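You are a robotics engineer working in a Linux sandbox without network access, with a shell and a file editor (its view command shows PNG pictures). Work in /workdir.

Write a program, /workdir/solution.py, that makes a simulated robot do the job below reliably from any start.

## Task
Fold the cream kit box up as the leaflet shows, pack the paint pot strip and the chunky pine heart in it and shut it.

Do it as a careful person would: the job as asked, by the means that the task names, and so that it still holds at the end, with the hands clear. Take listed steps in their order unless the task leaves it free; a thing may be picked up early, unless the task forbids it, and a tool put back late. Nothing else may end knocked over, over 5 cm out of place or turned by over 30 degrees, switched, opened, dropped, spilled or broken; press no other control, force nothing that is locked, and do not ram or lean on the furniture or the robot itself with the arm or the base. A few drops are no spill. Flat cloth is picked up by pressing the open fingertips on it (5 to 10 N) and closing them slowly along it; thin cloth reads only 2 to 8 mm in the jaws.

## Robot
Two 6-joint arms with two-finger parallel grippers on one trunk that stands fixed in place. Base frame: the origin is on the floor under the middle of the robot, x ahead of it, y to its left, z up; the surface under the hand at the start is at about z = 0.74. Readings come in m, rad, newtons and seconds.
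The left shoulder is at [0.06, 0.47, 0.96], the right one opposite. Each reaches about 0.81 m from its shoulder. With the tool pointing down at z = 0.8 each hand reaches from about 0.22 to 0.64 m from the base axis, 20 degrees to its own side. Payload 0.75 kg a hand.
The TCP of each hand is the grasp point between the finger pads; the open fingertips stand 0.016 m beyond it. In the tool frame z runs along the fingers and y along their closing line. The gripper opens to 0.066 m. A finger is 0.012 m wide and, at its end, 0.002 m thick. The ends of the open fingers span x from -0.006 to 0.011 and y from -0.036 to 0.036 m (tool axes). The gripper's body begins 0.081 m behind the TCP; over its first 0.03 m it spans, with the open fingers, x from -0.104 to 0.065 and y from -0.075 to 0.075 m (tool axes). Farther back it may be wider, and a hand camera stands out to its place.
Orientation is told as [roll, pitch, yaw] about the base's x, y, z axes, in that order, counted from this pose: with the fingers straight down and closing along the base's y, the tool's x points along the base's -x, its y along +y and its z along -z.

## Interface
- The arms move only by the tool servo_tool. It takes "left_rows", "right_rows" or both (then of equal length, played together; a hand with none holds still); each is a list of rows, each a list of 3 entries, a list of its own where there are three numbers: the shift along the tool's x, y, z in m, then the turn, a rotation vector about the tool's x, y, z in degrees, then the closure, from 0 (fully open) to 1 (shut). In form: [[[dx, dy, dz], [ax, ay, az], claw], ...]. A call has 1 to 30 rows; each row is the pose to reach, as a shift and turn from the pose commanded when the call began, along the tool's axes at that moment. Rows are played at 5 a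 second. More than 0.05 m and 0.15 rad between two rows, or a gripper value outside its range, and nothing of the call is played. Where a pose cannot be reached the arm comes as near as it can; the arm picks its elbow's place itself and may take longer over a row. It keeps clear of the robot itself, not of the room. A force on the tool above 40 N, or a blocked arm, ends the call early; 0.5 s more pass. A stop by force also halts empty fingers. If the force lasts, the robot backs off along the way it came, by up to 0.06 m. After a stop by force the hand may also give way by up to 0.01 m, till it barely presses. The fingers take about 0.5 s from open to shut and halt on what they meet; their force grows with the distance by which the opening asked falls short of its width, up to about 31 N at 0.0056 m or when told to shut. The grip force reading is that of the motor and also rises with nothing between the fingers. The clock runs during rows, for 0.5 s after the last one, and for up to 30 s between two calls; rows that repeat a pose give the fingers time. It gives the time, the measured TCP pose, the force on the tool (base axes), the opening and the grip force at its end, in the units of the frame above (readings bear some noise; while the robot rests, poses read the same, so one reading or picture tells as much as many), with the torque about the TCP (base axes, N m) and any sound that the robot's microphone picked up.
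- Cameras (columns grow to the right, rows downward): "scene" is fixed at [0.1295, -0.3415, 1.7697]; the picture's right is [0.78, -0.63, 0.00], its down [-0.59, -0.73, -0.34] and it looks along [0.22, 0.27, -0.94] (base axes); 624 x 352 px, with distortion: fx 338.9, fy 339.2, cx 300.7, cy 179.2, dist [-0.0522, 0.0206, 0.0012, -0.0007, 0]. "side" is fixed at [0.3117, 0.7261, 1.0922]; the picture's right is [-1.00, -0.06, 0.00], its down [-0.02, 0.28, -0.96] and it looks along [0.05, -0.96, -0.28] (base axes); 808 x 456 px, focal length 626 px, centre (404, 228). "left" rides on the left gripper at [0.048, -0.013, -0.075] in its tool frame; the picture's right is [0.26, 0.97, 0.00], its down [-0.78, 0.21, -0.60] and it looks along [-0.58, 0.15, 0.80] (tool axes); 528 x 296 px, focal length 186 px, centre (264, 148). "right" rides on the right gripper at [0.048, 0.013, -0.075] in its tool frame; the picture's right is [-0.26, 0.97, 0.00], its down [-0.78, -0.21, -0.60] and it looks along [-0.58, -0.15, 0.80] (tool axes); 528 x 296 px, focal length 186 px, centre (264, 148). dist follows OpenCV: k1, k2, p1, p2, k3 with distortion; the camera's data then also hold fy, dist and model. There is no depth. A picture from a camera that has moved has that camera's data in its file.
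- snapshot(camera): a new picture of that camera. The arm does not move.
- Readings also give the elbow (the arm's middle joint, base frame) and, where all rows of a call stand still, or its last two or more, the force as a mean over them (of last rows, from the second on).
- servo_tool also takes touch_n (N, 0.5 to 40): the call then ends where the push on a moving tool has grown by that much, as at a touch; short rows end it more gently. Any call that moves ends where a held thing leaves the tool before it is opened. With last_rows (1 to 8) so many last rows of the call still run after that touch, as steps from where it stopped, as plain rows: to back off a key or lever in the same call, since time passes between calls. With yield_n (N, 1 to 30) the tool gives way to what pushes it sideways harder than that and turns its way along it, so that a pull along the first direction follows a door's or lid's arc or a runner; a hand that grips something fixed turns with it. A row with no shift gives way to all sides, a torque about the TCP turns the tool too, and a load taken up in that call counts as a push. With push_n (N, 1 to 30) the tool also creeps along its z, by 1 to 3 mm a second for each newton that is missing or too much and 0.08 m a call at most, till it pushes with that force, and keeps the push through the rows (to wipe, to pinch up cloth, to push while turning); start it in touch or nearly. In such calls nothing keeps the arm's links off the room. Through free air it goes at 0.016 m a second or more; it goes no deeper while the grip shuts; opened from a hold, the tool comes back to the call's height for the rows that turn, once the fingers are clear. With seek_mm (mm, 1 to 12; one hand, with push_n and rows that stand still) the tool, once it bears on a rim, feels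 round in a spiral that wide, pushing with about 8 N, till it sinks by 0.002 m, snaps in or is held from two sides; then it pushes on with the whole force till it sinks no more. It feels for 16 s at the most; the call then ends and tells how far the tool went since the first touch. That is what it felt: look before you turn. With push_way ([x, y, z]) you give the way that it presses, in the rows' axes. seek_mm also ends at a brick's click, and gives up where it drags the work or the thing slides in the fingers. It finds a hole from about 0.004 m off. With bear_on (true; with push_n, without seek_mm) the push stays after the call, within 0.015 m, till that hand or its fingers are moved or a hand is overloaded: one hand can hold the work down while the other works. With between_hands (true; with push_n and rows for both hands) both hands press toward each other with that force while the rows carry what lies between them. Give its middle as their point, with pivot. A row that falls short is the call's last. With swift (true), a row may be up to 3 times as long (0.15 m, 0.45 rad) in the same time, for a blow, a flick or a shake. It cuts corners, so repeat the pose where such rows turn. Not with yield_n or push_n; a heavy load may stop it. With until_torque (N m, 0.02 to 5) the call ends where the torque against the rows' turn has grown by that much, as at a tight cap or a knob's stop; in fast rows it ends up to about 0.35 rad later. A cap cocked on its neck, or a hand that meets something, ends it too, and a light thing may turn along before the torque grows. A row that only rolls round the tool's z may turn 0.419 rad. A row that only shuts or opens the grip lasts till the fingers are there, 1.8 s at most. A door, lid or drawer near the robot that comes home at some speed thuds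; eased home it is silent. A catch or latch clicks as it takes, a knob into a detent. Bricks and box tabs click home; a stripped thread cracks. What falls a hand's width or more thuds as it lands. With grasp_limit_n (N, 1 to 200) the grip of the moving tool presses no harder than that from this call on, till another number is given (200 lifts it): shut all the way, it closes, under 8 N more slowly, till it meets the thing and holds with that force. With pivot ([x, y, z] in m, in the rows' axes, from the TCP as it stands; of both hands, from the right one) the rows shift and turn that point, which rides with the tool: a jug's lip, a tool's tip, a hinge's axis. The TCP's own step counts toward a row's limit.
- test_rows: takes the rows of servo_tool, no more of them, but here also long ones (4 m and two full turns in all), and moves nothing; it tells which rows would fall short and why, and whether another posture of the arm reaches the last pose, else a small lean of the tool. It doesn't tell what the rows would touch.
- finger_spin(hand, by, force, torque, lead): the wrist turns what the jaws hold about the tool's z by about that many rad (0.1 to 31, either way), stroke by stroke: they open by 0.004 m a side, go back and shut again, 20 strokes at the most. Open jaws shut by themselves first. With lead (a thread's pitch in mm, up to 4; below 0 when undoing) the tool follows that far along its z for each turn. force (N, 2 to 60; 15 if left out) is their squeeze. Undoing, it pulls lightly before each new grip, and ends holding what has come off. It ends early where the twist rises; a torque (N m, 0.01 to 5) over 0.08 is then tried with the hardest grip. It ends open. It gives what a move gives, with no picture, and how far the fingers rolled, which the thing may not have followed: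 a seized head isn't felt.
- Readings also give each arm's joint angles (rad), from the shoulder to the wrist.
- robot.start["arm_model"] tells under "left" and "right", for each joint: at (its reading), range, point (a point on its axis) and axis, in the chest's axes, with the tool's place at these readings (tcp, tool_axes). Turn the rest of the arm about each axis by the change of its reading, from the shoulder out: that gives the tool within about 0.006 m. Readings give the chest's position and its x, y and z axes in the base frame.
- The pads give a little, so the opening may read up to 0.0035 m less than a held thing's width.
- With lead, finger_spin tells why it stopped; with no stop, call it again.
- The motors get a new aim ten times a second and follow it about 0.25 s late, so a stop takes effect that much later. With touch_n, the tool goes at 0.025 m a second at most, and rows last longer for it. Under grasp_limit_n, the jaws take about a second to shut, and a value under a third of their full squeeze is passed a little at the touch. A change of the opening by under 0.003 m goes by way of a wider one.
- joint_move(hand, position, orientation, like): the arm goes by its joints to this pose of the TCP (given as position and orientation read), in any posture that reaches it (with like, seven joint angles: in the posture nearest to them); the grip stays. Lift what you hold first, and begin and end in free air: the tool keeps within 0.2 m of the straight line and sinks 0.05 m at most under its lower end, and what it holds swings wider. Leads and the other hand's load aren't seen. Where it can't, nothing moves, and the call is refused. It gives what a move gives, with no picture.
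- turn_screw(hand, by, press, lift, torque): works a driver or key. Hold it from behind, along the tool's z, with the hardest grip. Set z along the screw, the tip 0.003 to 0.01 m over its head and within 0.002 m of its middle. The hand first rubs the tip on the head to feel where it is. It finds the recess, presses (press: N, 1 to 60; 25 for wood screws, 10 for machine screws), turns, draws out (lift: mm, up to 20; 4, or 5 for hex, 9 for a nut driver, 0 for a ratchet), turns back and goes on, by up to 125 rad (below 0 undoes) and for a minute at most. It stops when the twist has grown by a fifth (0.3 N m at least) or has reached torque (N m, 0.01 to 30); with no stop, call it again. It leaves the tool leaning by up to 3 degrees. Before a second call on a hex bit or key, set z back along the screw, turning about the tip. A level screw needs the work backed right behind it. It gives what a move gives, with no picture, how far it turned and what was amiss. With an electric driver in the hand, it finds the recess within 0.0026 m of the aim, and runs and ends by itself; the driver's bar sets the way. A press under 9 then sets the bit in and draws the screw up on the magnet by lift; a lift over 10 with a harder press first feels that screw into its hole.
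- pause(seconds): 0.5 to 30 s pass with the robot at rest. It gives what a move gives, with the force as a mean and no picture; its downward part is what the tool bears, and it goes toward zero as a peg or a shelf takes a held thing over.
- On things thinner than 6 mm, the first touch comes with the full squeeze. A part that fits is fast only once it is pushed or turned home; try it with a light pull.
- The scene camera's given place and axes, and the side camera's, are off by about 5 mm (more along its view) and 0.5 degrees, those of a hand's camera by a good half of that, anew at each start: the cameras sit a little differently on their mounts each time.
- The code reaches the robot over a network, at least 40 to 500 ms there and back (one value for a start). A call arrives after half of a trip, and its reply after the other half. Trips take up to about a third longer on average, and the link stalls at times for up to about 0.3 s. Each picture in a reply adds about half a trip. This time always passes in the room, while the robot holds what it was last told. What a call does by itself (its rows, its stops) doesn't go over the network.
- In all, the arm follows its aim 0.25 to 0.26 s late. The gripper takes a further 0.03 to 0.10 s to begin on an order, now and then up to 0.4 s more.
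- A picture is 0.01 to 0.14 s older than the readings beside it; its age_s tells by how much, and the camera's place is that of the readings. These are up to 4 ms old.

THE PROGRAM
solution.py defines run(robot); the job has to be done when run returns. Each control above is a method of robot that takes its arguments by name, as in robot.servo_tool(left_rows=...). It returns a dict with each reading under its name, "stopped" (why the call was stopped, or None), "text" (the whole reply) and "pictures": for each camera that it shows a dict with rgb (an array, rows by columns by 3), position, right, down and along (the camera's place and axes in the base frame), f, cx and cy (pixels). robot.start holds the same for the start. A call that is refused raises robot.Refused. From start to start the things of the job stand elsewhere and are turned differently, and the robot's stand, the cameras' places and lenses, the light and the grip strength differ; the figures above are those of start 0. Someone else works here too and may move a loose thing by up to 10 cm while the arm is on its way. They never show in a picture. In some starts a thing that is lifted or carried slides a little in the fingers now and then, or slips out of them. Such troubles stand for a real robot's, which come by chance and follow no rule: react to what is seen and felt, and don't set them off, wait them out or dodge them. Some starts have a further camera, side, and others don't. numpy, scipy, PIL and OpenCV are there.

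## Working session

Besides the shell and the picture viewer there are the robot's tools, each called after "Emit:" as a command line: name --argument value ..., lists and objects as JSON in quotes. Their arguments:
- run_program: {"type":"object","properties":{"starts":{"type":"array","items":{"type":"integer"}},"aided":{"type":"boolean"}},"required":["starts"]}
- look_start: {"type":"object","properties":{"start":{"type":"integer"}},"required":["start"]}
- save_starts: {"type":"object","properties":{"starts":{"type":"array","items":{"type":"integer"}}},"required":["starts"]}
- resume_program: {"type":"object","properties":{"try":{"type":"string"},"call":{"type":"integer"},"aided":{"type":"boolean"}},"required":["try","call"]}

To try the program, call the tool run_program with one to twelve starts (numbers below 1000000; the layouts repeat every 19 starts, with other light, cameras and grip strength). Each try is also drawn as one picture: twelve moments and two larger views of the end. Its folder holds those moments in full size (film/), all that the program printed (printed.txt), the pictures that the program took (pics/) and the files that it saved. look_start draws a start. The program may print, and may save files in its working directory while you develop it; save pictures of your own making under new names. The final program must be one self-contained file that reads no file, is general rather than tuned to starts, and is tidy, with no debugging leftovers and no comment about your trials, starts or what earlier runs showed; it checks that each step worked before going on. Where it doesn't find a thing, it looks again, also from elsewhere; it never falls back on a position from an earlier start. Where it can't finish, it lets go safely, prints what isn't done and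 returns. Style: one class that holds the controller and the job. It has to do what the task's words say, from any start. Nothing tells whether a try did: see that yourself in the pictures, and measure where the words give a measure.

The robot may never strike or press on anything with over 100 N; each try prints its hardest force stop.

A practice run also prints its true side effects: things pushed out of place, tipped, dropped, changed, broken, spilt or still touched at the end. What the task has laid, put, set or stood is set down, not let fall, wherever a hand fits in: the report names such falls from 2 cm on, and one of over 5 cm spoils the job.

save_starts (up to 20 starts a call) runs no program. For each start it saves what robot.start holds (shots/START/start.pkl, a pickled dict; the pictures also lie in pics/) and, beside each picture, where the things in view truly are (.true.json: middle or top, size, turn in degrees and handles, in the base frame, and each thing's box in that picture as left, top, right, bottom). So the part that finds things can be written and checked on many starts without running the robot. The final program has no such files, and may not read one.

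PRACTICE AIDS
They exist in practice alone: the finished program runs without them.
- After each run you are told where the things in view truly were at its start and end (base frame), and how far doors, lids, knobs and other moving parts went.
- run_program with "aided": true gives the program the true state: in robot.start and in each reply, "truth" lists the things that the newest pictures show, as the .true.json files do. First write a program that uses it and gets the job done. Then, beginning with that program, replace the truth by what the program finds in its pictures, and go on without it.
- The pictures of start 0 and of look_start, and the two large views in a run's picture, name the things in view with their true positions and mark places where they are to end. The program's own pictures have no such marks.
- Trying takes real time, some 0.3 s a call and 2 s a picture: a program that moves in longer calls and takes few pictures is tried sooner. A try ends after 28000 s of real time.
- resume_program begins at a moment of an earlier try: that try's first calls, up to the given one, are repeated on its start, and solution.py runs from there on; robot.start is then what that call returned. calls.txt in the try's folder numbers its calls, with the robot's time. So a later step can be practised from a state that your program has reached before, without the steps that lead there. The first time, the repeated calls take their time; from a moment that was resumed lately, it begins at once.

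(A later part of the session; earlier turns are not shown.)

```bash
cd /workdir && cat src/e_fold.py
```

```text
    # ---- Laying the box out ----

    def find_blank(self):
        """Finds the flat blank from above, or else through the right hand's camera."""
        self.aside(*HANDS)
        self.scene = self.snapshot("scene")
        self.box = self.match_blank(self.scene)
        for y in (-0.2, -0.05, -0.35):
            if not self.box:
                self.go("right", self.vantage("right", np.array([0.4, y, TABLE]), facing("right"), 0.36))
                self.box = self.match_blank(self.look("right"))
        if not self.box:
            raise RuntimeError("the box is nowhere to be seen")

    def learn_arms(self):
        self.find_blank()
        self.study(0.04, left=SIGHTS_ACROSS, right=SIGHTS[:5])

    def drag(self, hands, x, y, yaw):
        """Slides the box, which these hands press down, to a place; it takes both hands to turn it."""
        was, goal = np.array([self.box["x"], self.box["y"], self.box["yaw"]]), np.array([x, y, yaw])
        held = {hand: self.tip(hand)[0][:2] - was[:2] for hand in hands}

        def ways(hand, path):
            force, last = -self.arm[hand].load[2], self.tip(hand)[0][:2]
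            for at in path:
                pull = TABLE_FRICTION * force * (at - last) / max(np.linalg.norm(at - last), 0.002)
                yield np.r_[at, self.aimed(hand)[0][2]], None, None, np.r_[pull, -force, 0, 0, 0]
                last = at

        def slide(paths):
            self.play({hand: self.route(hand, list(ways(hand, paths[hand]))) for hand in hands})

        places = np.linspace(was, goal, int(self.off(*goal) / 0.01) + 2)[1:]
        paths = {hand: [place[:2] + about(Z, place[2] - was[2])[:2, :2] @ held[hand] for place in places] for hand in hands}
        slide(paths)
        miss = {hand: paths[hand][-1] - self.tip(hand)[0][:2] for hand in hands}
        if max(map(np.linalg.norm, miss.values())) > 0.003:
            slide({hand: [paths[hand][-1] + np.clip(miss[hand], -0.008, 0.008)] for hand in hands})
        slide({hand: [self.tip(hand)[0][:2]] for hand in hands})
        self.box.update(x=x, y=y, yaw=yaw)

    def off(self, x, y, yaw):
        """How far the box's middle, or its end by being turned, is from a place."""
        return max(abs(x - self.box["x"]), abs(y - self.box["y"]), 0.003 * abs(yaw - self.box["yaw"]))

    def shift(self, place, within=0.01):
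        """Brings the box, its lid still flat, to a place with fingertips pressed on it."""
        for _ in range(4):
            if self.off(*place) < within:
                return
            if self.off(self.box["x"], self.box["y"], place[2]) >= within and self.box["y"] > -0.1:
                self.hold_down("right", self.spot(0, 110), facing("right", 0, 20), 1, 7)
                self.hold_down("left", self.spot(0, -110 if self.box["inner"] < 10 else -20), facing("left", 60, 20), 1, 8)
                self.drag(HANDS, *place)
                self.let_up("left")
                self.aside("left")
            else:
                self.hold_down("right", self.spot(0, 35), facing("right"), 0.5, 6)
                if abs(place[1] - self.box["y"]) > 0.05:
                    self.drag(["right"], place[0], self.box["y"], self.box["yaw"])
                self.drag(["right"], *place[:2], self.box["yaw"])
            self.let_up("right")
            self.relocate(0.012)
        if self.off(*place) > within + 0.008:
            raise RuntimeError("the box doesn't slide into place")

    def relocate(self, moved):
        self.go("right", self.overlook("right"))
        view = self.look("right")
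        if self.box["left side"] < 2:
            self.box = self.match_blank(view) or self.box
        self.track([view], {"x": moved, "y": moved, "yaw": 200 * moved})

    def lay_out(self):
        """Slides the blank toward the left hand and off the back of the table, and then square to its place."""
        self.find_blank()
        self.relocate(0.008)
        R, t = frames(self.box)["floor"]
        if self.box["y"] < -0.09 or self.box["x"] > 0.43:
            self.shift((t[0] + min(0.17 - (RIM @ R.T + t)[:, 0].min(), 0.02), -0.06, self.box["yaw"]), 0.025)
        self.shift(FAR_SIDE_PLACE)
        self.study(0, left=SIGHTS, right=SIGHTS)

    # ---- Bending a panel up off the table ----

    def crease(self, name, along, R):
        """Gives the ways of a hand that closes across a crease of the flat drawing, so many mm along it.

        A way is told by one fingertip (-1 the inner, 1 the outer, 0 their middle): how far out from the crease and above
        the card it is, the gap, the tilt toward the box, and how hard that fingertip presses down and pulls inward."""
        panel, (B, t) = PANELS[name], frames(self.box)["floor"]
        out = B @ panel.way
        origin = t + B @ (panel.at + along / 1000 * abs(panel.axis)) + Z * (CARD / 2 + 0.005 * abs(R[2, 0]))

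        def way(finger, u, z, gap=66, tilt=0, force=0, pull=0):
            lever, push = (cosd(tilt) * out + sind(tilt) * Z) * finger * gap / 2000, -force * Z - pull * out
            return origin + (u * out + z * Z) / 1000 - lever, about(np.cross(out, Z), tilt) @ R, 1 - gap / 66, np.r_[push, np.cross(lever, push)]
        return way

    def felt(self, hand, name):
        """Where the inner fingertip is, in mm out from a panel's crease and above the card, and the gap."""
        panel, (B, t), (p, R) = PANELS[name], frames(self.box)["floor"], self.tip(hand)
        out = B @ panel.way
        at = 1000 * (p - t - B @ panel.at) - R[:, 1] * np.sign(R[:, 1] @ out) * self.opening(hand) / 2
        return at @ out, at[2] - 1, self.opening(hand)

    def straddle(self, hand, name, along, inside, gap, tilt, top, force):
        """Sets one fingertip on the card, so many mm inside a crease, with the other one beyond the panel's edge."""
        def course(spin):
            way = self.crease(name, along, self.upright(hand, spin))
            return [way(-1, 3 - inside, 70, gap, tilt)] + [way(-1, -inside, 0, 60, t) for t in np.linspace(tilt, top, 4)]

        spin = min((90, -90) if PANELS[name].way[0] else (0, 180), key=lambda spin: self.posture(hand, course(spin))[1])
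        self.go(hand, *course(spin))
        self.check(hand, moved=0.002, **{name: 1.5})
        way = self.crease(name, along, self.upright(hand, spin))
        rows = self.route(hand, [way(-1, 3 - inside, z, gap, tilt) for z in (25, 10)], 0.02)
        rows += [self.route(hand, [way(-1, -inside, z, gap, tilt, f)])[-1] for z, f in ((5, 0), (1, 0), (0, force / 3), (0, force / 1.5))]
        self.play({hand: rows})
        return way

    def let_go(self, hand, name, way, tilt, expected):
        """Lifts the hand off a bent panel and looks how that has come to rest."""
        u, z, gap = self.felt(hand, name)
        self.arm[hand].claw = 1 - gap / 66
        self.move(hand, way(-1, u, z + 3, gap, tilt), way(-1, u, z + 12, min(gap + 10, 66), tilt - 5), pace=0.2)
        self.move(hand, way(-1, u + 6, 70, 66, 0), way(0, 40, 100), grasp_limit_n=200)
        views = [self.look(hand)]
        self.move(hand, way(0, -60, 130))
        self.box[name] = expected
        ears = {ear: 10 for ear in PANELS if PANELS[ear].parent == name and "side" in name and expected > 60}
        self.track(views + [self.look(hand)], {"x": 0.008, "y": 0.004, "yaw": 1.5, name: 12, **ears})

    def pinch(self, hand, name, along, flat):
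        """Pinches a low panel between a fingertip pressed on the card and one at its edge, and tilts it up about the first."""
        length, angle, top, force = LENGTH[name], 0 if flat else max(self.box[name], 3), 38, 17
        inside = 5 if flat else 61 - length * cosd(angle)
        tilt = -2 if flat else -1 if angle < 8 else 0
        way = self.straddle(hand, name, along, inside, min(66, length + inside + 6), tilt, top, force)
        u, z, _ = self.felt(hand, name)
        p, R, _, load = way(-1, u, z, length * cosd(angle) - u, tilt, force, 3)
        if flat:
            for tight in (2.5, 5.7):
                self.move(hand, (p, R, 1 - (length - u - tight) / 66, load), pace=0.07)
                if self.now[hand + "_grip_force"] > 4:
                    break
        else:
            self.play({hand: [(self.solve(hand, p, R, self.arm[hand].aim)[0], 1, load)] * 4}, grasp_limit_n=5)
        u, z, gap = self.felt(hand, name)
        ways = []
        for t in np.arange(tilt + 1, top, 1.5 if flat else 2.5):
            wider = np.sqrt(length ** 2 - (length * sind(angle) - u * sind(t)) ** 2) - u * cosd(t) - length * cosd(angle) + u
            p, R, _, load = way(-1, u, z + 2 * sind(t), gap + (0 if flat else wider), t, force, 3)
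            ways.append((p, R, None, load))
        self.move(hand, *ways, (p, R, None, load / 2))
        self.let_go(hand, name, way, top, 10 if flat else 20 + 0.7 * angle)

    def sweep(self, hand, name, along, angle, force):
        """Holds the card with one fingertip and closes the other one, tilted, over a raised panel till its crease has set."""
        length, top = LENGTH[name], 24
        way = self.straddle(hand, name, along, min(62 - length * cosd(self.box[name]), 0.95 * length), 66, 2, top, force)
        u, z, _ = self.felt(hand, name)
        z += 2 * sind(top)
        angle = min(angle, 87 + top + np.degrees(np.arcsin(min(-u * cosd(top) / length, 1))))
        gap = (z * cosd(angle) - u * sind(angle)) / sind(angle - top) - 1
        self.move(hand, *[way(-1, u, z, min(0.65 * length - u * cosd(t), 62), t, force, 3) for t in np.linspace(2, top, 3)],
                  way(-1, u, z, gap, top, force, 3), pace=0.08)
        self.wait(1 if name == "inner" else 5)
        self.move(hand, way(-1, u, z - 0.4, min(12 - u, 62), top / 2, force / 2), pace=0.12)
        self.let_go(hand, name, way, top / 2, 0.6 * (angle - 24))

    def lift(self, hand, name, along, least, place=None):
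        """Pinches a panel up, again and again, till it stands at this angle by itself."""
        flat = False
        for _ in range(10):
            if self.box[name] >= least:
                return
            if place:
                self.shift(place, 0.02)
            flat = self.box[name] < 8 and not flat
            self.pinch(hand, name, along, flat)
        raise RuntimeError(f"the {name} doesn't come up")

    def bend(self, hand, name, along, rest, angle, force, place=None):
        """Bends a panel up off the table, and over to this angle till it comes to rest as steep as asked."""
        for sweeps in range(6):
            self.lift(hand, name, along, 40, place)
            if self.box[name] > rest + 2 - 2 * sweeps:
                return
            if place:
                self.shift(place, 0.02)
            self.sweep(hand, name, along, angle, force)
        raise RuntimeError(f"the {name} doesn't stay up")

    # ---- The tray ----

    def fold_sides(self):
        x, y, yaw = NEAR_SIDE_PLACE
        room = min(self.stand_room("right", self.posture("right", [(np.array([x - 0.108, y - 0.05, TABLE]), R)])[0])
                   for R in (about(Z, yaw - 180) @ facing("right", spin) for spin in (90, -90)))
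        self.aside("left")
        near = x + np.clip(0.01 - room, -0.012, 0.02), y, yaw
        for name, place, force in (("left side", FAR_SIDE_PLACE, 19), ("right side", near, 13)):
            if self.box[name] < 79:
                self.shift(place)
                self.bend("right", name, 55, 86, 159, force, place)

    def hold_flat(self, hand):
        """Holds the box by the wall that still lies flat on the hand's own side."""
        self.hold_down(hand, self.spot(0, -118 * SIDE[hand]), self.upright(hand, 90, 15), 0.6, 14)

    def fold_ear(self, hand, name, rest):
        """Takes an ear by its top edge and turns it about its crease."""
        panel, side = PANELS[name], PANELS[PANELS[name].parent]

        def way(angle, flip, up=0, gap=0):
            B, t = frames({**self.box, panel.parent: 90, name: angle})[name]
            top, across = B @ side.way, flip * B[:, 2]
            R = np.array([np.cross(top, across), across, -top]).T
            return t + B @ (side.at + side.way * (41 + up) / 1000 + panel.way * 0.113) + 0.003 * R[:, 0], R, 1 - gap / 66

        def course(flip):
            first = max(self.box[name], -8)
            return [way(first, flip, 45, 50)] + [way(angle, flip) for angle in np.linspace(first, overbend(rest), 12)]

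        flip = min((1, -1), key=lambda flip: self.posture(hand, course(flip))[1] + max(-R[0, 0] for _, R, _ in course(flip)))
        self.go(hand, *course(flip))
        self.check(hand, **{name: 8, panel.parent: 3})
        self.move(hand, (*course(flip)[1][:2], None), step=0.02)
        self.move(hand, course(flip)[1], pace=0.15)
        if self.opening(hand) > 0.5:
            self.move(hand, *course(flip)[2:], swing=0.13)
            self.wait(2)
            self.move(hand, *[way(angle, flip) for angle in np.linspace(overbend(rest), rest, 6)[1:]], swing=0.13)
            self.box[name] = rest - 4
        self.move(hand, way(self.box[name], flip, 0, 30), way(self.box[name], flip, 60, 66), pace=0.15)
        self.check(hand, **{name: 15, panel.parent: 3})

    def fold_ears(self):
        self.shift(WORK_PLACE, 0.009)
        for hand, end, rest in (("right", "back", 92), ("left", "front", 89)):
            ears = [name for name in (f"left {end} ear", f"right {end} ear") if self.box[name] < 78]
            if ears:
                self.hold_flat(OTHER[hand])
                for name in ears:
                    for _ in range(3):
                        self.fold_ear(hand, name, rest)
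                        if self.box[name] > 78:
                            break
                    else:
                        raise RuntimeError(f"the {name} doesn't stay in")
                self.let_up(OTHER[hand])

    def raise_front(self):
        """Lifts the front wall by the inner wall, which stands up from its end."""
        way = self.crease("front", 0, self.upright("left"))
        self.go("left", way(0, 60, 35, 40))
        self.move("left", way(0, 58.3, 35, 0), pace=0.15)
        if self.opening("left") < 0.5:
            raise RuntimeError("the fingers missed the inner wall")
        self.move("left", *[way(0, 58.3 * cosd(a) - 36 * sind(a / 4), 58.3 * sind(a) + 36 * cosd(a / 4) - 1, 0, a / 4)
                            for a in np.linspace(0, 66, 9)[1:]])
        self.move("left", way(0, 30, 88, 50, 10), way(0, 35, 110, 66), pace=0.15)
        self.box.update(front=27, inner=65)
        self.check("left", moved=0.002, front=10, inner=10)

    def roll_front(self):
        """One pad scoops the front wall upright; then the other finger rolls the inner wall over the ears and down against it."""
        way = self.crease("front", -40, self.upright("left", 0, 0, -15))
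        first = max(self.box["front"] - 15, 12)
        u, z = 47 * cosd(first), 47 * sind(first)
        self.move("left", way(-1, 50, 110, 66, -45), way(1, u + 45, z + 45, 66, -45), way(1, u, z, 66, -45), step=0.02)
        self.move("left", *[way(1, 48 * cosd(a), 48 * sind(a), 66, -45) for a in np.linspace(first + 8, 94, 8)])
< truncated lines 275-276 >
...np.degrees(np.arctan2(z - low, u))), pace=0.1, step=0.008)
            for _ in range(3):
                if self.lag("left")[2] > 0.013:
                    self.wait(1.5)
            if self.lag("left")[2] > 0.018:
                raise RuntimeError("the inner wall rests on the ears")
        self.move("left", way(1, 1, 18, 0, 0, 4), pace=0.1, step=0.008)
        if self.opening("left") > 11:
            raise RuntimeError("the double wall doesn't close")
        self.move("left", (*self.tip("left"), 0.8, SLACK))
        self.move("left", (None, None, 1), grasp_limit_n=8)
        self.box.update(front=90, ridge=55, inner=123)

    def lock_front(self):
        """The left fingers keep the double wall together while the right ones press its top, till the tabs click home."""
        R = self.upright("right", 55, 20, 15)
        self.let_up("right", 0.07)
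        self.settle("right")
        self.move("right", (self.spot(62, -35, 95), R, 0.3))
        self.check("right", moved=0.004, ridge=10, inner=10)
        for y in (-78.5, -76, -81):
            self.move("right", (self.spot(62, y, 72), R, 1))
            self.move("right", (self.spot(62, y, 60),), step=0.005)
            for force in (10, 22):
                self.move("right", (self.spot(62, y, 53), R, 1, np.r_[-force * Z, 0, 0, 0]))
            for _ in range(2):
                if not self.clicked:
                    self.wait(1.5)
                if not self.clicked:
                    self.release("left", 4)
                    self.move("left", (None, None, 1), grasp_limit_n=6)
            if self.clicked:
                self.release("left", 6)
                self.wait(3)
            self.move("right", (self.spot(62, y, 62), R, 1, SLACK))
            if self.clicked:
                break
        self.move("right", (self.spot(62, -30, 95),))
        self.release("left", 24)
        self.move("left", (self.aimed("left")[0] + 0.07 * Z,), grasp_limit_n=200)

    def fold_front(self):
        if self.clicked:
            self.hold_down("left", self.spot(0, -78, 54), self.upright("left", 90), 0.2, 18)
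            self.wait(3)
            self.let_up("left")
        else:
            self.shift(WORK_PLACE, 0.025)
            if self.box["front"] < 15 and self.box["inner"] < 62:
                self.hold_flat("right")
                self.bend("left", "inner", 0, 74, 145, 13)
                self.let_up("right")
            self.hold_down("right", self.spot(0, 50), self.upright("right", 0, 15), 0.6, 15)
            self.go("left", self.crease("front", 0, self.upright("left"))(0, 50, 110, 66))
            self.check("left", inner=4, front=3)
            if self.box["front"] < 15:
                self.raise_front()
            self.roll_front()
            self.lock_front()
        if not self.clicked:
            self.box.update(front=52, ridge=35, inner=75)
            raise RuntimeError("the inner wall's tabs didn't click")
        self.box.update({name: 89 for name in PANELS if "side" in name or "front" in name}, ridge=90, inner=90)
        self.survey()

    # ---- The lid ----

    def hold_tray(self):
        """Holds the tray down by its floor, at the work place."""
        if self.box["back"] + self.box["lid"] < 12:
            self.shift(WORK_PLACE, 0.015)
        self.hold_down("left", self.spot(0, -8), self.upright("left", 90, 30), 0.1, 7)
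        if self.off(*WORK_PLACE[:2], self.box["yaw"]) > 0.008:
            self.drag(["left"], *WORK_PLACE[:2], self.box["yaw"])
        self.press("left", 17)
        self.relocate(0.008)

    def by_edge(self, name, x, y, angles, gap=0, up=0, flip=1, slant=0):
        """The way in which the fingers come along the lid from its far end and take a panel at a point of the drawing."""
        B, t = frames({**self.box, **angles})[name]
        R = about(B[:, 2], -slant) @ np.array([flip * B[:, 0], flip * B[:, 2], -B[:, 1]]).T
        return t + B @ np.array([x, y, 0]) / 1000 - R[:, 2] * up / 1000, R, 1 - gap / 66

    def by_flap(self, angles, gap=0, up=0):
        return self.by_edge("flap", 0, 316, dict(zip(("back", "lid", "flap"), angles)), gap, up)

    def lid_angles(self):
        return self.box["back"], self.box["lid"], self.box["flap"]

    def take_flap(self):
        """Takes the flap by its end: from the table by getting a finger under it, or else along it."""
        if self.box["back"] + self.box["lid"] < 12:
            self.box.update(back=0, lid=0)
            self.lift("right", "flap", 0, 13)
            self.box.update(lid=3, flap=32)
            (p, R, claw), out = self.by_flap(self.lid_angles(), 52), 0.018 * frames(self.box)["floor"][0][:, 1]
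            self.go("right", (p + out + 0.02 * Z, R, claw))
            self.move("right", (p + out,), (p,), step=0.008)
        else:
            self.go("right", self.by_flap(self.lid_angles(), 50, 40))
            self.check("right", moved=0.001, back=3, lid=4, flap=5)
            self.move("right", self.by_flap(self.lid_angles(), 50), step=0.02)
        self.move("right", self.by_flap(self.lid_angles()), pace=0.15)
        if self.opening("right") < 0.5:
            raise RuntimeError("the fingers missed the flap")

    def lead_lid(self, *stops):
        """Leads the back wall, the lid and the flap by the flap through these sets of their angles, and lets go at the last."""
        for stop in stops:
            first = np.array(self.lid_angles())
            self.move("right", *map(self.by_flap, np.linspace(first, stop, int(abs(stop - first).max() / 10) + 2)[1:]))
            if self.opening("right") < 0.5:
                raise RuntimeError("the flap slipped out of the fingers")
            self.box.update(zip(("back", "lid", "flap"), stop))
            if stop[2] > 90:
                self.wait(2)
        self.move("right", self.by_flap(stops[-1], 50), self.by_flap(stops[-1], 66, 50), pace=0.15)

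    def raise_lid(self):
        self.take_flap()
        self.lead_lid((0, 60, 10), (0, 105, -15), (45, 60, -15), (85, 36, -26), (35, 45, 0))
        self.box.update(back=30, lid=45)
        self.check("right", moved=0.001, back=3, lid=4, flap=8)

    def fold_wing(self, name, rest):
        """Takes a wing of the standing lid by its end and turns it about its crease."""
        sign = PANELS[name].way[0]

        def way(angle, flip, up=0, gap=0):
            was = np.array(self.lid_angles()[:2])
            back, lid = was + ([34, 42] - was) * min((angle - self.box[name]) / 75, 1)
            return self.by_edge(name, 107 * sign, 254, {name: angle, "back": back, "lid": lid}, gap, up, flip, 20 * sign)

        def course(flip):
            return [way(self.box[name], flip, 45, 50)] + [way(angle, flip) for angle in np.linspace(self.box[name], overbend(rest), 12)]

        flip = min((1, -1), key=lambda flip: self.posture("right", course(flip))[1])
        self.go("right", *course(flip))
        self.check("right", moved=0.001, back=2, lid=3, **{name: 4})
        self.move("right", way(self.box[name], flip, 0, 50), step=0.02)
        self.move("right", way(self.box[name], flip), pace=0.15)
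        if self.opening("right") > 0.5:
            self.move("right", *course(flip)[2:], swing=0.13)
            self.box.update(back=34, lid=42)
            self.wait(4)
            self.move("right", *[way(angle, flip) for angle in np.linspace(overbend(rest), rest + 3, 6)[1:]], swing=0.13)
            self.box[name] = rest
        self.move("right", way(self.box[name], flip, 0, 30), way(self.box[name], flip, 60, 40), pace=0.15)
        self.box.update(back=29, lid=42)
        self.check("right", moved=0.001, back=2, lid=3, **{name: 10})

    def fold_flap(self):
        self.take_flap()
        self.lead_lid((10, 25, 50), (0, 15, 126), (18, 45, 48))
        self.box.update(back=12, lid=37, flap=58)
        self.check("right", moved=0.001, back=3, lid=4, flap=8)

    def fold_lid(self):
        self.hold_tray()
        for name in ("left wing", "right wing"):
            for _ in range(3):
                if self.box[name] > 85:
                    break
                if self.box["back"] < 15 or self.box["lid"] < 25:
                    self.raise_lid()
                self.fold_wing(name, 90.5)
            if self.box[name] <= 82:
                raise RuntimeError(f"the {name} doesn't stay in")
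        self.fold_flap()
        if self.box["flap"] < 42:
            raise RuntimeError("the flap doesn't stay in")
        self.let_up("left", 0.09)

    def astride(self, y, z, gap=0, lean=50):
        """The right hand's way behind the lid, told by where its upper fingertip is over the floor."""
        return self.spot(0, y + gap / 2 * cosd(lean), z - gap / 2 * sind(lean)), self.upright("right", 0, lean), 1 - gap / 66

    def poke(self, y, z, lean=35):
        return self.spot(0, y, z), self.upright("left", 0, lean), 1

    def nudge(self, hand, *ways, within=0.012):
        self.move(hand, *ways, step=0.012, pace=0.12)
        if np.linalg.norm(self.tip(hand)[0] - ways[-1][0]) > within:
            raise RuntimeError("the lid jams")

    def flap_edge(self, **angles):
        """Where the flap's free edge is, in mm along the box's floor and above it."""
        placed = frames({**self.box, **angles})
        (R, t), (B, floor) = placed["flap"], placed["floor"]
        return 1000 * (B.T @ (t + R @ [0, 0.33, 0] - floor))[1:]

    def lower_lid(self):
        """The right hand brings the back wall up and the lid down till the wings are in, while the left one backs the tray."""
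        begun = self.box["back"] > 70 and self.box["lid"] > 55
        over = self.astride(50, 110, 66, 41) if begun else self.astride(300, 70)
        self.play({"left": self.travel("left", [self.poke(-125 if begun else -100, 35, 45)]), "right": self.travel("right", [over])})
        if not begun:
            backward = np.r_[frames(self.box)["floor"][0][:, 1], 0, 0, 0]
            self.move("left", self.poke(-82, 35, 45))
            self.nudge("right", *[self.astride(*stop) for stop in ((230, 85), (180, 105), (135, 95), (135, 70), (140, 52), (125, 52))])
            self.box.update(back=40, lid=45)
            self.move("left", (None, None, None, 2 * backward))
            for *stop, force in ((110, 65, 10, 1), (95, 73, 30, 2), (76, 77, 50, 5), (60, 78, 58, 4), (48, 76, 66, 1)):
                self.nudge("right", (*self.astride(*stop), -force * backward), within=0.025)
            self.box.update(back=86, lid=69)
        self.nudge("right", (*self.astride(36, 74, 66, 41), SLACK))
        self.nudge("left", (*self.poke(-125, 35, 45), SLACK), (*self.poke(-150, 75)[:2], 0))

    def tuck_flap(self):
        """The left fingers carry the flap's edge over the front wall, and the right hand presses the lid down on it."""
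        self.check("left", moved=0.003, lid=4, flap=5)
        y, z = self.flap_edge()
        lid = min(self.box["lid"], 157 - self.box["back"])
        arc = [self.flap_edge(lid=lid, flap=flap) for flap in np.linspace(self.box["flap"] + 12, 100, 4)]
        self.nudge("left", self.poke(y - 20, z - 3), self.poke(y + 6, z - 9), *[self.poke(y + 2, z - 7) for y, z in arc])
        self.nudge("left", self.poke(-54, 54))
        self.nudge("right", self.astride(34, 68, 64, 36))
        self.nudge("right", self.astride(32.4, 62.4, 62.1, 30.7))
        self.nudge("left", self.poke(-62, 56))
        self.nudge("left", self.poke(-100, 72))
        self.nudge("right", self.astride(31.5, 54, 59, 23))

    def shut(self):
        self.survey(0.004, back=4, lid=4, flap=4)
        self.lower_lid()
        self.tuck_flap()
        self.nudge("left", self.poke(-90, 90), self.poke(-58, 75, 30), self.poke(-58, 56, 30))
        self.wait(5)
        self.nudge("right", self.astride(34, 65, 66, 20), self.astride(60, 140, 66, 20))
        self.nudge("left", self.poke(-58, 70, 30), self.poke(-80, 140, 30))
        self.box.update(back=89, lid=92, flap=86)
        self.survey(back=4, lid=8)
        self.go("left", self.vantage("left", self.spot(0, -80, 50), self.upright("left"), 0.18))
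        view, before = self.look("left"), np.array([[self.spot(x, -94, 35) for x in range(-40, 41, 10)]])
        if sample(wood_in(view), project(view, before), 0).mean() < 0.4:
            self.box.update(lid=85, flap=45)
            raise RuntimeError("the flap is outside the front wall")
        if self.box["back"] + self.box["lid"] < 177:
            raise RuntimeError("the lid doesn't stay shut")

    # ---- The job ----

    def withdraw(self):
        """Lets go of the card and draws both hands back the way they point."""
        for hand in HANDS:
            try:
                if self.opening(hand) < 50:
                    self.release(hand, 14)
                p, R = self.aimed(hand)
                if p[2] < self.headroom(hand):
                    self.move(hand, (p - 0.01 * R[:, 2], R, None, SLACK), (p - 0.04 * R[:, 2] + 0.04 * Z,), step=0.015)
                self.move(hand, (None, None, 0), grasp_limit_n=200)
            except RuntimeError:
                continue

    def run(self):
        ears = [name for name in PANELS if "ear" in name]
        steps = [("finding the box", self.learn_arms, []),
                 ("clearing the work place", self.park, []),
                 ("laying the box out", self.lay_out, []),
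                 ("folding the sides up", self.fold_sides, ["left side", "right side"]),
                 ("folding the ears in", self.fold_ears, ears),
                 ("rolling the front wall over", self.fold_front, ["front", "ridge", "inner"]),
                 ("folding the lid, its wings and its flap", self.fold_lid, ["back", "lid", "left wing", "right wing", "flap"]),
                 ("packing the strip and the heart", self.pack, ["back", "lid"]),
                 ("shutting the lid", self.shut, ["back", "lid", "flap"])]
        for hand in HANDS:
            self.find_fingers(hand)
        for done, (what, step, panels) in enumerate(steps):
            trouble = self.attempt(step, panels)
            if trouble:
                print(f"Not done, because {trouble}:", "; ".join(what for what, _, _ in steps[done:]))
                break
        self.attempt(lambda: self.aside(*HANDS), [])

    def attempt(self, step, panels):
        """Does a step; after trouble, draws back, looks at these panels anew and tries again. Gives the lasting trouble."""
        trouble = None
        for _ in range(6):
            try:
                for hand in HANDS:
                    self.settle(hand)
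                if trouble and panels:
                    self.survey(0.02, **{name: 20 for name in panels})
                    self.survey(0.005, **{name: 6 for name in panels})
                step()
                return None
            except RuntimeError as error:
                trouble = str(error)
                self.withdraw()
        return trouble


def run(robot):
    BoxPacker(robot).run()
```

```bash
cd /workdir && cat src/c_see.py; cat dv.py full.py res.py t9.py ed.py build.sh
```

```text
    # ---- The cameras, and the errors of the arms ----

    def camera(self, hand, q, error):
        p, R = self.chain(hand, q + error[:6])[:2]
        at, axes = self.arm[hand].mount
        return p + error[6:9] + R @ (at + error[9:12]), R @ turn(error[12:]) @ axes

    def snapshot(self, camera):
        return view_of(self.call("snapshot", camera=camera)["pictures"][camera])

    def look(self, hand):
        view = self.snapshot(hand)
        view.q = self.joints(hand)
        view.at, view.axes = self.camera(hand, view.q, self.arm[hand].error)
        return view

    def vantage(self, hand, target, R, distance):
        """The way from which a hand's camera has the target in the part of its picture that the fingers leave free."""
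        return target + R @ (TIP - self.arm[hand].mount[0] - distance * np.array([-0.3, 0, 0.95])), R, 0

    def find_fingers(self, hand):
        """Finds how the camera sits on its mount from where the open fingers show in its picture."""
        arm, view, (p, R) = self.arm[hand], view_of(self.robot.start["pictures"][hand]), self.reading(hand)
        arm.mount = view.at, view.axes = R.T @ (view.at - p), R.T @ view.axes
        grey, by, prior = view.lens["rgb"].astype(np.float32).mean(2), np.zeros(6), np.diag(1 / DOUBT[9:] ** 2)
        ends = np.array([finger[k:k + 2] for finger in (FINGER, FINGER[::-1] * [1, -1, 1]) for k in range(3)])
        points = (ends[:, :1] + np.linspace(0.15, 0.85, 10)[:, None] * (ends[:, 1:] - ends[:, :1])).reshape(-1, 3)
        for reach in (16, 10, 6, 3, 2, 2):
            along = np.repeat(project(view, ends[:, 1], by) - project(view, ends[:, 0], by), 10, 0)
            across = along[:, ::-1] * [-1, 1] / np.linalg.norm(along, axis=1, keepdims=True)
            at, steps = project(view, points, by), np.arange(-reach - 2, reach + 2.01, 0.25)
            across *= np.sign(across[15] @ (at[15] - at[5] / 2 - at[25] / 2))
            line = sample(grey, at[:, None] + steps[:, None] * across[:, None], 0)
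            rise = np.maximum(line[:, 4:] - line[:, :-4], 0) * (line[:, :-4] < 90)
            rise *= abs(np.arange(rise.shape[1]) - rise.argmax(1)[:, None]) <= 6
            pixels = at + across * (rise @ steps[2:-2] / (rise.sum(1) + 1e-9))[:, None]
            for _ in range(3):
                miss, slopes = slopes_of(lambda by: ((project(view, points, by) - pixels) * across).sum(1), by, 1e-5)
                weighted = slopes * ((rise.max(1) > 15) / (0.4 + (miss / max(0.8, reach / 3)) ** 2))[:, None]
                by = by - np.linalg.solve(weighted.T @ slopes + prior, weighted.T @ miss + prior @ by)
        arm.error[9:] = by
        arm.fingers = by, np.linalg.cholesky(weighted.T @ slopes + prior).T

    def match_blank(self, view, near=None, within=0.07):
        """Lays the flat drawing over the table as the view shows it; gives the best place, or None."""
        cell = 0.004
        xs, ys = np.arange(-0.1, 1.0, cell), np.arange(-0.9, 0.7, cell)
        colour = sample(view.log, project(view, level_grid(xs, ys, TABLE)))
        pale, lit = colour[..., 2] - colour[..., 0], colour.mean(-1) > np.log(80)
        ahead = np.outer(abs(ys + 0.1) < 0.5, abs(xs - 0.4) < 0.2)
        if (lit & ahead).sum() < 500:
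            return None
        wood = np.percentile(pale[lit & ahead], 20)
        card = np.float32(np.where(lit, np.clip((pale - wood - 0.17) / 0.1, -1, 1), 0))
        best, most = None, 0.08
        for yaw in near["yaw"] + np.arange(-10, 11, 2.0) if near else np.arange(0, 360, 3.0):
            shape = np.zeros((185, 185), np.uint8)
            for panel in PANELS.values():
                cv2.fillPoly(shape, [np.int32(16 * (92 + panel.corners @ about(Z, yaw)[:2].T / cell))], 1, shift=4)
            shape = np.float32(cv2.morphologyEx(shape, cv2.MORPH_CLOSE, np.ones((3, 3))))
            rim = shape - cv2.blur(shape, (9, 9))
            score = cv2.filter2D(card, -1, rim / abs(rim).sum(), borderType=cv2.BORDER_CONSTANT)
            score *= np.hypot(xs - near["x"], ys[:, None] - near["y"]) < within if near else ahead
            row, column = np.unravel_index(score.argmax(), score.shape)
            if score.max() > most:
                best, most = flat_blank(xs[column], ys[row], yaw), score.max()
        return best

    def find_rim(self, view, reach):
        """Looks across the blank's rim, up to so many pixels off, for the step from card to wood.

        Gives the points found, their pixels, the ways across, and how many points could have been found."""
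        R, t = frames(self.box)["floor"]
        at, ahead, out = [project(view, (RIM + 0.001 * way) @ R.T + t) for way in (0, np.cross(Z, RIM_NORMALS), RIM_NORMALS)]
        along = (ahead - at) / (np.linalg.norm(ahead - at, axis=1, keepdims=True) + 1e-9)
        across = along[:, ::-1] * [-1, 1]
        across *= np.sign(((out - at) * across).sum(1, keepdims=True))
        steps = np.arange(-reach - 3, reach + 3.01, 0.5)
        line = np.mean([sample(view.log, at[:, None] + steps[:, None] * across[:, None] + k * along[:, None]) for k in (-1.2, 0, 1.2)], 0)
        sums = np.cumsum(np.pad(line, ((0, 0), (1, 0), (0, 0))), 1)
        drop = (2 * sums[:, 4:-4] - sums[:, :-8] - sums[:, 8:]) / 4
        steps = steps[3:-4] + 0.25
        dark = cv2.blur(np.float32(line.mean(-1) < np.log(70)), (15, 1))[:, 3:-4] > 0.25
        strength = np.where(dark, 0, drop[..., 2] - drop[..., 0])
        best = np.clip(strength.argmax(1), 1, len(steps) - 2)
        a, b, c = [strength[np.arange(len(at)), best + k] for k in (-1, 0, 1)]
        offset = steps[best] + 0.25 * np.clip((a - c) / np.minimum(a - 2 * b + c, -1e-6), -2, 2)
        good = (b > 0.07) & (abs(offset) < reach)
        return RIM[good] @ R.T + t, (at + offset[:, None] * across)[good], across[good], (~dark[:, len(steps) // 2]).sum()

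    def sight(self, hand):
        """Finds the flat blank in a hand's picture and keeps where that puts the camera, as seen from the blank."""
        view = self.look(hand)
        seen = self.match_blank(view, self.box)
        if not seen:
            return False
        (R, t), (seen_axes, seen_at) = frames(self.box)["floor"], frames(seen)["floor"]
        view.at, view.axes = R @ seen_axes.T @ (view.at - seen_at) + t, R @ seen_axes.T @ view.axes
        for reach in (12, 8, 5, 3, 2):
            points, pixels, across, expected = self.find_rim(view, reach)
            if len(points) < 30:
                return False
            for _ in range(4):
                miss, slopes = slopes_of(lambda by: ((project(view, points, by) - pixels) * across).sum(1), np.zeros(6), 1e-5)
                weighted = slopes / (1 + (miss / max(0.4, reach / 5)) ** 2)[:, None]
                by = -np.linalg.solve(weighted.T @ slopes + reach * np.diag([3e3] * 3 + [1e2] * 3), weighted.T @ miss)
                view.at, view.axes = view.at + by[:3], turn(by[3:]) @ view.axes
        if (abs(miss) < 1).sum() < 0.6 * expected:
            return False
        spread = np.linalg.inv(weighted.T @ slopes + np.eye(6)) + np.diag([0.0003] * 3 + [0.001] * 3) ** 2
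        weight = np.linalg.cholesky(np.linalg.inv(spread)).T
        self.sights.append((hand, len(self.lays) - 1, view.q, R.T @ (view.at - t), R.T @ view.axes, weight))
        return True

    def calibrate(self):
        """Fits the errors of both arms and the places where the blank lay to all sights; tells how badly each sight fits."""
        def misses(guess):
            errors = dict(zip(HANDS, guess[:30].reshape(2, 15) * DOUBT))
            out = [guess[:30]] + [self.arm[hand].fingers[1] @ (errors[hand][9:] - self.arm[hand].fingers[0]) for hand in HANDS]
            for hand, lay, q, at, axes, weight in self.sights:
                x, y, yaw = guess[30:].reshape(-1, 3)[lay]
                (p, lens), R = self.camera(hand, q, errors[hand]), about(Z, yaw)
                out.append(weight @ np.r_[p - [x / 100, y / 100, TABLE + CARD / 2] - R @ at, rotvec(lens @ (R @ axes).T)])
            return np.concatenate(out)

        guess = np.concatenate([self.arm[hand].error / DOUBT for hand in HANDS] + [np.multiply(lay, [100, 100, 1]) for lay in self.lays])
        for limit in (1e3, 1e3, 6, 3, 3):
            miss, slopes = slopes_of(misses, guess, 1e-4)
            weighted = slopes / (1 + (miss / limit) ** 2)[:, None]
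            guess -= np.linalg.solve(weighted.T @ slopes + 1e-6 * np.eye(len(guess)), weighted.T @ miss)
        for hand, error in zip(HANDS, guess[:30].reshape(2, 15) * DOUBT):
            self.arm[hand].error = error
        self.lays = list(guess[30:].reshape(-1, 3) / [100, 100, 1])
        self.box = flat_blank(*self.lays[-1])
        return np.sqrt((misses(guess)[42:].reshape(-1, 6) ** 2).mean(1))

    def study(self, higher, **poses):
        """Looks at the flat blank from these poses of each hand, to learn where it lies and how far the readings are off."""
        before = self.lays, self.sights, [self.arm[hand].error for hand in HANDS]
        self.lays, self.sights = self.lays + [(self.box["x"], self.box["y"], self.box["yaw"])], list(self.sights)
        for hand, y in (("right", self.box["y"] - 0.06), ("left", max(self.box["y"] + 0.1, 0.02))):
            self.aside(OTHER[hand])
            for spin, lean, pitch, x, out, z in poses[hand]:
                way = np.array([x, y + SIDE[hand] * out, TABLE + z + higher]), facing(hand, spin, lean, pitch), 0
                if self.posture(hand, [way])[1] < 1:
                    self.go(hand, way)
                    self.sight(hand)
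        fits = self.calibrate()
        good = [sight[0] for sight, fit in zip(self.sights, fits) if fit < 5 and sight[1] == len(self.lays) - 1]
        if any(good.count(hand) < len(poses[hand]) // 2 for hand in HANDS) or (fits > 8).sum() > 1:
            self.lays, self.sights, (self.arm["left"].error, self.arm["right"].error) = before
            raise RuntimeError("the looks at the blank don't agree")

    # ---- Following the box ----

    def render(self, view, placed):
        """Paints the box as a hand's view would show it: 1 on card, 2 on its edges."""
        image, shapes = np.zeros(view.log.shape[:2], np.uint8), []
        for name, (R, t) in placed.items():
            seen = (PANELS[name].corners @ R.T + t - view.at) @ view.axes
            middle, depth = (seen.max(0) + seen.min(0)) / 2, seen[:, 2] - 0.02
            if depth.min() < 0:
                cut = []
                for a, b, da, db in zip(seen, np.roll(seen, -1, 0), depth, np.roll(depth, -1)):
                    cut += [a] * int(da > 0) + [a + (b - a) * da / (da - db + 1e-12)] * int(da * db < 0)
                seen = np.array(cut)
            if len(seen):
                pixels = seen[:, :2] / seen[:, 2:] * view.lens["f"] + [view.lens["cx"] - 0.5, view.lens["cy"] - 0.5]
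                shapes.append((9 if name == "floor" else middle @ middle, [np.int32(16 * pixels)]))
        for _, shape in sorted(shapes, key=lambda pair: -pair[0]):
            cv2.fillPoly(image, shape, 1, shift=4)
            cv2.polylines(image, shape, True, 2, shift=4)
        return image

    def weigh(self, view, box):
        """Gives each pixel its evidence for showing card, and for showing an edge; the dark grippers tell nothing."""
        log = cv2.GaussianBlur(view.log, (0, 0), 0.7)
        light, pale = log.mean(2), log[..., 2] - log[..., 0]
        lit = light >= min(np.log(80), np.median(light))
        on = (self.render(view, frames(box)) == 1) & lit
        on = on if on.sum() > 200 else lit
        dark = light < np.percentile(light[on], 70) - 1.05
        seen = cv2.dilate(cv2.morphologyEx(np.uint8(dark), cv2.MORPH_OPEN, np.ones((7, 7))), np.ones((7, 7))) == 0
        hue = pale - 0.18 * light
        hue -= np.clip(np.median(hue[on]), *np.percentile(hue[lit], 10) + np.array([0.21, 0.28]))
        view.card = np.float32(np.clip(np.minimum(hue + 0.13, 0.1 - hue) / 0.05, -1, 1) * ~dark * seen)
        steep = sum(weight * cv2.Sobel(image, -1, k, 1 - k) ** 2 for image, weight in ((light, 1), (pale, 2)) for k in (0, 1)) / 64
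        steep = cv2.GaussianBlur(steep / (steep + 0.05 ** 2), (0, 0), 1)
        view.edge = np.float32(6 * (steep - cv2.GaussianBlur(steep, (0, 0), 6)) * seen - view.card / 2)

    def track(self, views, doubts):
        """Searches the named measures of the box, each doubted by so much, for the painting that fits the views best."""
        keys, scale, n = list(doubts), np.array(list(doubts.values())), len(doubts)

        def state(guess):
            return {**self.box, **{key: self.box[key] + by for key, by in zip(keys, guess * scale)}}

        def merit(guess):
            placed, total = frames(state(guess)), -40 * guess @ guess
            for view in views:
                image = self.render(view, placed)
                total += cv2.mean(view.card, image)[0] * cv2.countNonZero(image) + view.edge[image == 2].sum()
            return total

        def scan(guess):
            """Swings each panel through its range: alone, and with the next panel turning back by as much."""
            for i in np.flatnonzero(scale > 4):
                borne = np.array([key in PANELS and PANELS[key].parent == keys[i] for key in keys]) * scale[i] / scale
                for way in [np.eye(n)[i], np.eye(n)[i] - borne][:1 + borne.any()]:
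                    guess = max([guess] + [guess + way * (by - guess[i]) for by in np.arange(-3, 3, 2 / scale[i])], key=merit)
            return guess

        best = np.zeros(n)
        for width, crowd in ((1, 20), (0.3, 8)):
            for view in views:
                self.weigh(view, state(best))
            middle, spread = scan(best), width ** 2 * np.eye(n)
            best = middle
            for generation in range(7):
                tries = self.random.multivariate_normal(middle, spread, n * (crowd if generation < 2 else 8))
                fittest = np.array(sorted(tries, key=merit)[-2 * n:])
                middle, spread = fittest.mean(0), 0.3 * spread + 0.7 * (fittest - middle).T @ (fittest - middle) / len(fittest)
            best = max((middle, best), key=merit)
        self.box = state(best)

    def check(self, *hands, moved=0.004, **angles):
        """Looks with these hands where the box is and how the named panels stand, doubting each by so many degrees."""
        self.track([self.look(hand) for hand in hands], {"x": moved, "y": moved, "yaw": 200 * moved, **angles})

    def overlook(self, hand):
        """The way from which a hand sees the whole box from its own side."""
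        distance = 0.28 + 1.15 * max(self.headroom(hand) - TABLE - 0.16, 0)
        return self.vantage(hand, self.spot(0, 20 - 60 * SIDE[hand]), facing(hand, 0, 25), distance)

    def survey(self, moved=0.006, **angles):
        """Looks at the box from both sides."""
        self.play({hand: self.travel(hand, [self.overlook(hand)]) for hand in HANDS})
        self.check(*HANDS, moved=moved, **angles)

    def spot(self, x, y, z=0):
        """The place of a point given in mm along the box's floor and above it."""
        R, t = frames(self.box)["floor"]
        return t + R @ np.array([x, y, z + 1]) / 1000

    def upright(self, hand, spin=0, lean=0, pitch=0):
        return about(Z, self.box["yaw"] - 180) @ facing(hand, spin, lean, pitch)

import pickle, numpy as np, os, glob, sys, time, traceback
from sol import *
import sol
np.set_printoptions(suppress=True,linewidth=200)
def mm(v): return np.round(np.array(v)*1000,1)
NAME={'right side':'right side','left side':'left side','right front ear':'right front ear','left front ear':'left front ear','right back ear':'right back ear','left back ear':'left back ear','front wall':'front','wall top':'ridge','inner wall':'inner','back wall':'back','lid':'lid','right lid wing':'right wing','left lid wing':'left wing','lid flap':'flap'}
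def short(n): return n if ' ' not in n else n[0].upper()+n.split()[1][0]
def records(path):
    with open(path,'rb') as f:
        while True:
            try: yield pickle.load(f)
            except EOFError: return
def rundir(run): return '/workdir/runs/'+run if isinstance(run,str) and '_' in run else glob.glob(f'/workdir/runs/{int(run):03d}_*')[0]
class Dev(BoxPacker):
    calls=0; quiet=False
    def note(s,*a):
        if s.quiet: return
        with open('log.txt','a') as f: print(f"[{s.calls} {s.now.get('t'):.0f}]",*a,file=f)
    def call(s,name,**k):
        s.calls+=1
        try: r=super().call(name,**k)
        except RuntimeError as e: s.note('REFUSED',str(e)[:200]); raise
        for key in r:
            if not key.startswith(('left_','right_','chest','left joints','right joints')) and key not in('t','text','stopped','truth','pictures','taken','stops so far'): s.note('REPLY',key[:30],str(r[key])[:70],s.where())
        if name=='snapshot':
            with open('pics.pkl','ab') as f: pickle.dump(dict(call=s.calls,cam=k['camera'],pic=r['pictures'][k['camera']],state=s.dump(),where=s.where()),f)
        return r
    def where(s):
        fs=[f for f in traceback.extract_stack() if f.filename.endswith('sol.py') and f.name not in('call','play','move','snapshot','look','run','go')]
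        return '>'.join(f.name for f in fs[-3:])+(f':{fs[-1].lineno}' if fs else '')
    def truth(s): return {t['name'].replace('cream kit box ',''):t for t in s.now.get('truth',[])}
    def true_angles(s): t=s.truth(); return {v:t[k]['now'] for k,v in NAME.items() if k in t}
    def angles(s):
        b=s.truth().get('cream kit box',{})
        return ' '.join(f"{short(k)}={v:.0f}" for k,v in s.true_angles().items() if abs(v)>0.6)+(f" box={b['centre'][0]*1000:.0f},{b['centre'][1]*1000:.0f},{b['yaw']%360:.0f}" if b else '')+(f" tilt={b.get('tilt')}" if b.get('tilt') else '')
    def offs(s):
        b=s.truth().get('cream kit box')
        return np.round([1000*(s.box['x']-b['centre'][0]),1000*(s.box['y']-b['centre'][1]),(s.box['yaw']-b['yaw']+180)%360-180]).astype(int) if b else None
    def track(s,views,doubts):
        prior=dict(s.box); t0=time.process_time(); r=super().track(views,doubts); t=s.true_angles()
        with open('tracks.pkl','ab') as f: pickle.dump(dict(call=s.calls,views=[dict(lens=v.lens,at=v.at,axes=v.axes) for v in views],doubts=doubts,prior=prior,box=dict(s.box),true=t,tbox=s.truth().get('cream kit box'),where=s.where()),f)
        s.note('see',s.where().split('>check')[0].split('>')[-1],f"{s.box['x']*1000:.0f},{s.box['y']*1000:.0f},{s.box['yaw']:.0f}",'off',s.offs(),' '.join(f"{short(k)}={s.box[k]:.0f}/{t.get(k,np.nan):.0f}" for k in PANELS if k in doubts or (k in t and abs(t[k]-s.box[k])>5)),r if r is not None else '')
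        return r
    def calibrate(s):
        f=super().calibrate(); s.note('cal',' '.join(f"{x[0][0]}{v:.1f}" for x,v in zip(s.sights,f)),'off',s.offs())
        for h in HANDS: s.note(' ',h[0],np.round(s.arm[h].error*np.r_[[57.3]*6,[1000]*6,[57.3]*3],1).tolist())
        return f
    tries=4
    def attempt(s,step,panels):
        def logged():
            s.note('== STEP',step.__name__)
            try: step()
            except RuntimeError as e:
                s.note('FAILED',str(e)[:80],'@',[f"{f.name}:{f.lineno}" for f in traceback.extract_tb(e.__traceback__)[1:]][-4:],s.angles()); s.tries-=1
                if s.tries<=0: s.shot('left','right','scene'); raise SystemError
                raise
            s.note('== DONE',step.__name__,s.angles(),f'cpu {time.process_time():.0f}')
            if step.__name__==getattr(s,'until',None): s.shot('scene'); raise SystemError
        return super().attempt(logged,panels)
    def tt(s,name):
        return [t for n,t in s.truth().items() if name in n]
    def spy(s,view,name,middle,reach):
        r=super().spy(view,name,middle,reach); t=s.tt(name)
        s.note('spy',name[:5],f'{s.fit:.2f}',None if r is None else np.round(r*[1000,1000,1]),*([mm(t[0]['centre']),t[0]['yaw']%360,t[0].get('tilt')] if t else [])); return r
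    def match_thing(s,*a):
        r=super().match_thing(*a); s.fit=r[1]
        if len(a)>5 and len(a[5])==1: s.note('close',a[1][:5],f'{r[1]:.2f}',np.round(r[0]*[1000,1000,1]),[mm(t['centre']) for t in s.tt(a[1])])
        return r
    def carry(s,name,hand,grip,poses):
        s.note('carry',name[:5],hand,'tilt',grip.tilt,'head',round(grip.heading-grip.place[2])%360,'to',mm(poses[-1][0]),f'cpu {time.process_time():.0f}'); return super().carry(name,hand,grip,poses)
    def go_on(s,first=0):
        steps=[(s.learn_arms,[]),(s.park,[]),(s.lay_out,[]),(s.fold_sides,['left side','right side']),(s.fold_ears,[n for n in PANELS if 'ear' in n]),(s.fold_front,['front','ridge','inner']),(s.fold_lid,['back','lid','left wing','right wing','flap']),(s.pack,['back','lid']),(s.shut,['back','lid','flap'])]
        try:
            for st,p in steps[[x[0].__name__ for x in steps].index(first):]:
                if s.attempt(st,p): break
        except SystemError: pass
    def run(s):
        try: super().run()
        except SystemError: pass
        except Exception: s.note('CRASH',traceback.format_exc()[-600:])
    def shot(s,*cams):
        for c in cams: s.call('snapshot',camera=c)
    def stat(s,tag,hand):
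        p,R=s.tip(hand); a,Ra=s.aimed(hand); B,o=frames(s.box)['floor']; o=o-0.001*Z
        s.note(tag,hand[0],'tip',mm(B.T@(p-o)),'lag',mm(B.T@(p-a)),'F',np.round(B.T@s.now[hand+'_wrist_force']),'op',mm(s.now[hand+'_opening']),s.now[hand+'_grip_force'],s.angles())
    def dump(s):
        d={k:v for k,v in s.__dict__.items() if k not in('robot','scene','close_view') and not callable(v)}; d['now']={k:v for k,v in s.now.items() if k not in('pictures','text','arm_model')}
        return d
    def play(s,routes,**k):
        with open('states.pkl','ab') as f: pickle.dump(s.dump(),f)
        try: return super().play(routes,**k)
        except RuntimeError as e: s.note('TROUBLE',str(e)[:90],s.where()); raise
        finally:
            if s.box:
                for h in routes:
                    p,R=s.tip(h); a=s.aimed(h)[0]; B,o=frames(s.box)['floor']
                    with open('moves.txt','a') as f: print(s.calls,s.where().split('>')[-1],h[0],mm(B.T@(p-o+0.001*Z)),'lag',mm(B.T@(p-a)),'F',np.round(B.T@s.now[h+'_wrist_force']),'op',mm(s.now[h+'_opening']),s.now[h+'_grip_force'],'|',s.angles(),file=f)
    @classmethod
    def restore(cls,robot,run,call):
        s=cls.__new__(cls); s.__dict__.update([d for d in records(rundir(run)+'/states.pkl') if d.get('calls',0)==call][0])
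        s.robot=robot; s.now.update(robot.start); s.scene=s.close_view=None; return s
def offline(rec):
    s=Dev.__new__(Dev); s.__dict__.update(rec['state']); s.quiet=True; v=view_of(rec['pic'])
    if rec['cam'] in HANDS: v.q=s.joints(rec['cam']); v.at,v.axes=s.camera(rec['cam'],v.q,s.arm[rec['cam']].error)
    return s,v
def pic(path):
    import json; from PIL import Image
    d=json.load(open(path[:-4]+'.json')); d['rgb']=np.array(Image.open(path).convert('RGB')); return view_of(d)
import sys; sys.path.insert(0,'/workdir')
from dv import *
def run(robot):
    s=Dev(robot); s.tries=6; s.run()
import sys; sys.path.insert(0,'/workdir')
from dv import *
def run(robot):
    run,call,step=open('/workdir/resume.txt').read().split()
    s=Dev.restore(robot,run,int(call)); s.tries=2
    s.go_on(step)
from dv import *
import json, types
def mk(n):
    st=pickle.load(open(f'shots/{n}/start.pkl','rb'))
    s=BoxPacker(types.SimpleNamespace(start=st))
    for h in HANDS: s.find_fingers(h)
    t=None
    for f in glob.glob(f'shots/{n}/**/*.true.json',recursive=True):
        d=json.load(open(f))
        for x in (d if isinstance(d,list) else d.get('things',d.get('objects',[]))):
            if x['name']=='cream kit box': t=x
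    s.box=flat_blank(*t['centre'][:2],t['yaw']%360)
    return s
if __name__=='__main__':
    S=[mk(n) for n in range(19)]
    cands=SIGHTS+[(-60,10,0,0.31,0.0,0.12),(-100,0,15,0.38,0,0.12),(-45,25,10,0.36,0,0.12),(-110,20,0,0.33,0,0.14),(-75,0,-15,0.3,0,0.14),(-30,35,-10,0.3,0,0.12),(0,40,-10,0.3,0,0.12),(30,45,0,0.3,0,0.12),(90,55,0,0.32,0,0.12)]
    print([round(s.box['y'],2) for s in S])
    for c in cands:
        spin,lean,pitch,x,out,z=c; row=[]
        for s in S:
            y=max(s.box['y']+0.1,0.02)
            way=np.array([x,y+out,TABLE+z+0.04]),facing('left',spin,lean,pitch),0
            q,strain=s.posture('left',[way])
            v=view_of(s.robot.start['pictures']['left']); v.at,v.axes=s.camera('left',q,s.arm['left'].error)
            R,t=frames(s.box)['floor']; px=project(v,RIM@R.T+t)
            free=np.float32(cv2.GaussianBlur(v.log.mean(2),(0,0),3)>np.log(75))
            row.append(int(sample(free,px[None],0).sum()) if strain<1 else -1)
        print(c,row,np.round(np.degrees(q)))
import glob,re
def _find(test):
    hits=[p for p in sorted(glob.glob('/workdir/src/[a-z]_*.py')) if test(open(p).read())]
    assert len(hits)==1, hits
    return hits[0]
def sub(*pairs):
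    if len(pairs)%2: pairs=pairs[1:]
    for a,b in zip(pairs[::2],pairs[1::2]):
        try: p=_find(lambda s:a in s)
        except AssertionError as e: raise AssertionError((str(e),a[:80]))
        s=open(p).read(); assert s.count(a)==1, (s.count(a), a[:80])
        open(p,'w').write(s.replace(a,b))
def redef(*args):
    """replace a whole method"""
    name,text=args[-2:]
    p=_find(lambda s:f'    def {name}(' in s and re.search(rf'^    def {name}\(',s,re.M)); s=open(p).read()
    m=re.search(rf'^    def {name}\(.*?(?=^    def |^    # ----|^def |\Z)',s,re.S|re.M); assert m,name
    tail='\n'
    if s[m.end():].startswith('def '): tail='\n\n'
    s=s[:m.start()]+((text.strip('\n')+'\n'+tail) if text.strip() else '')+s[m.end():]
    open(p,'w').write(s)
#!/bin/bash
cd /workdir; cat src/[a-z]_*.py > sol.py; python3 -c "import sol" && wc -l sol.py
```

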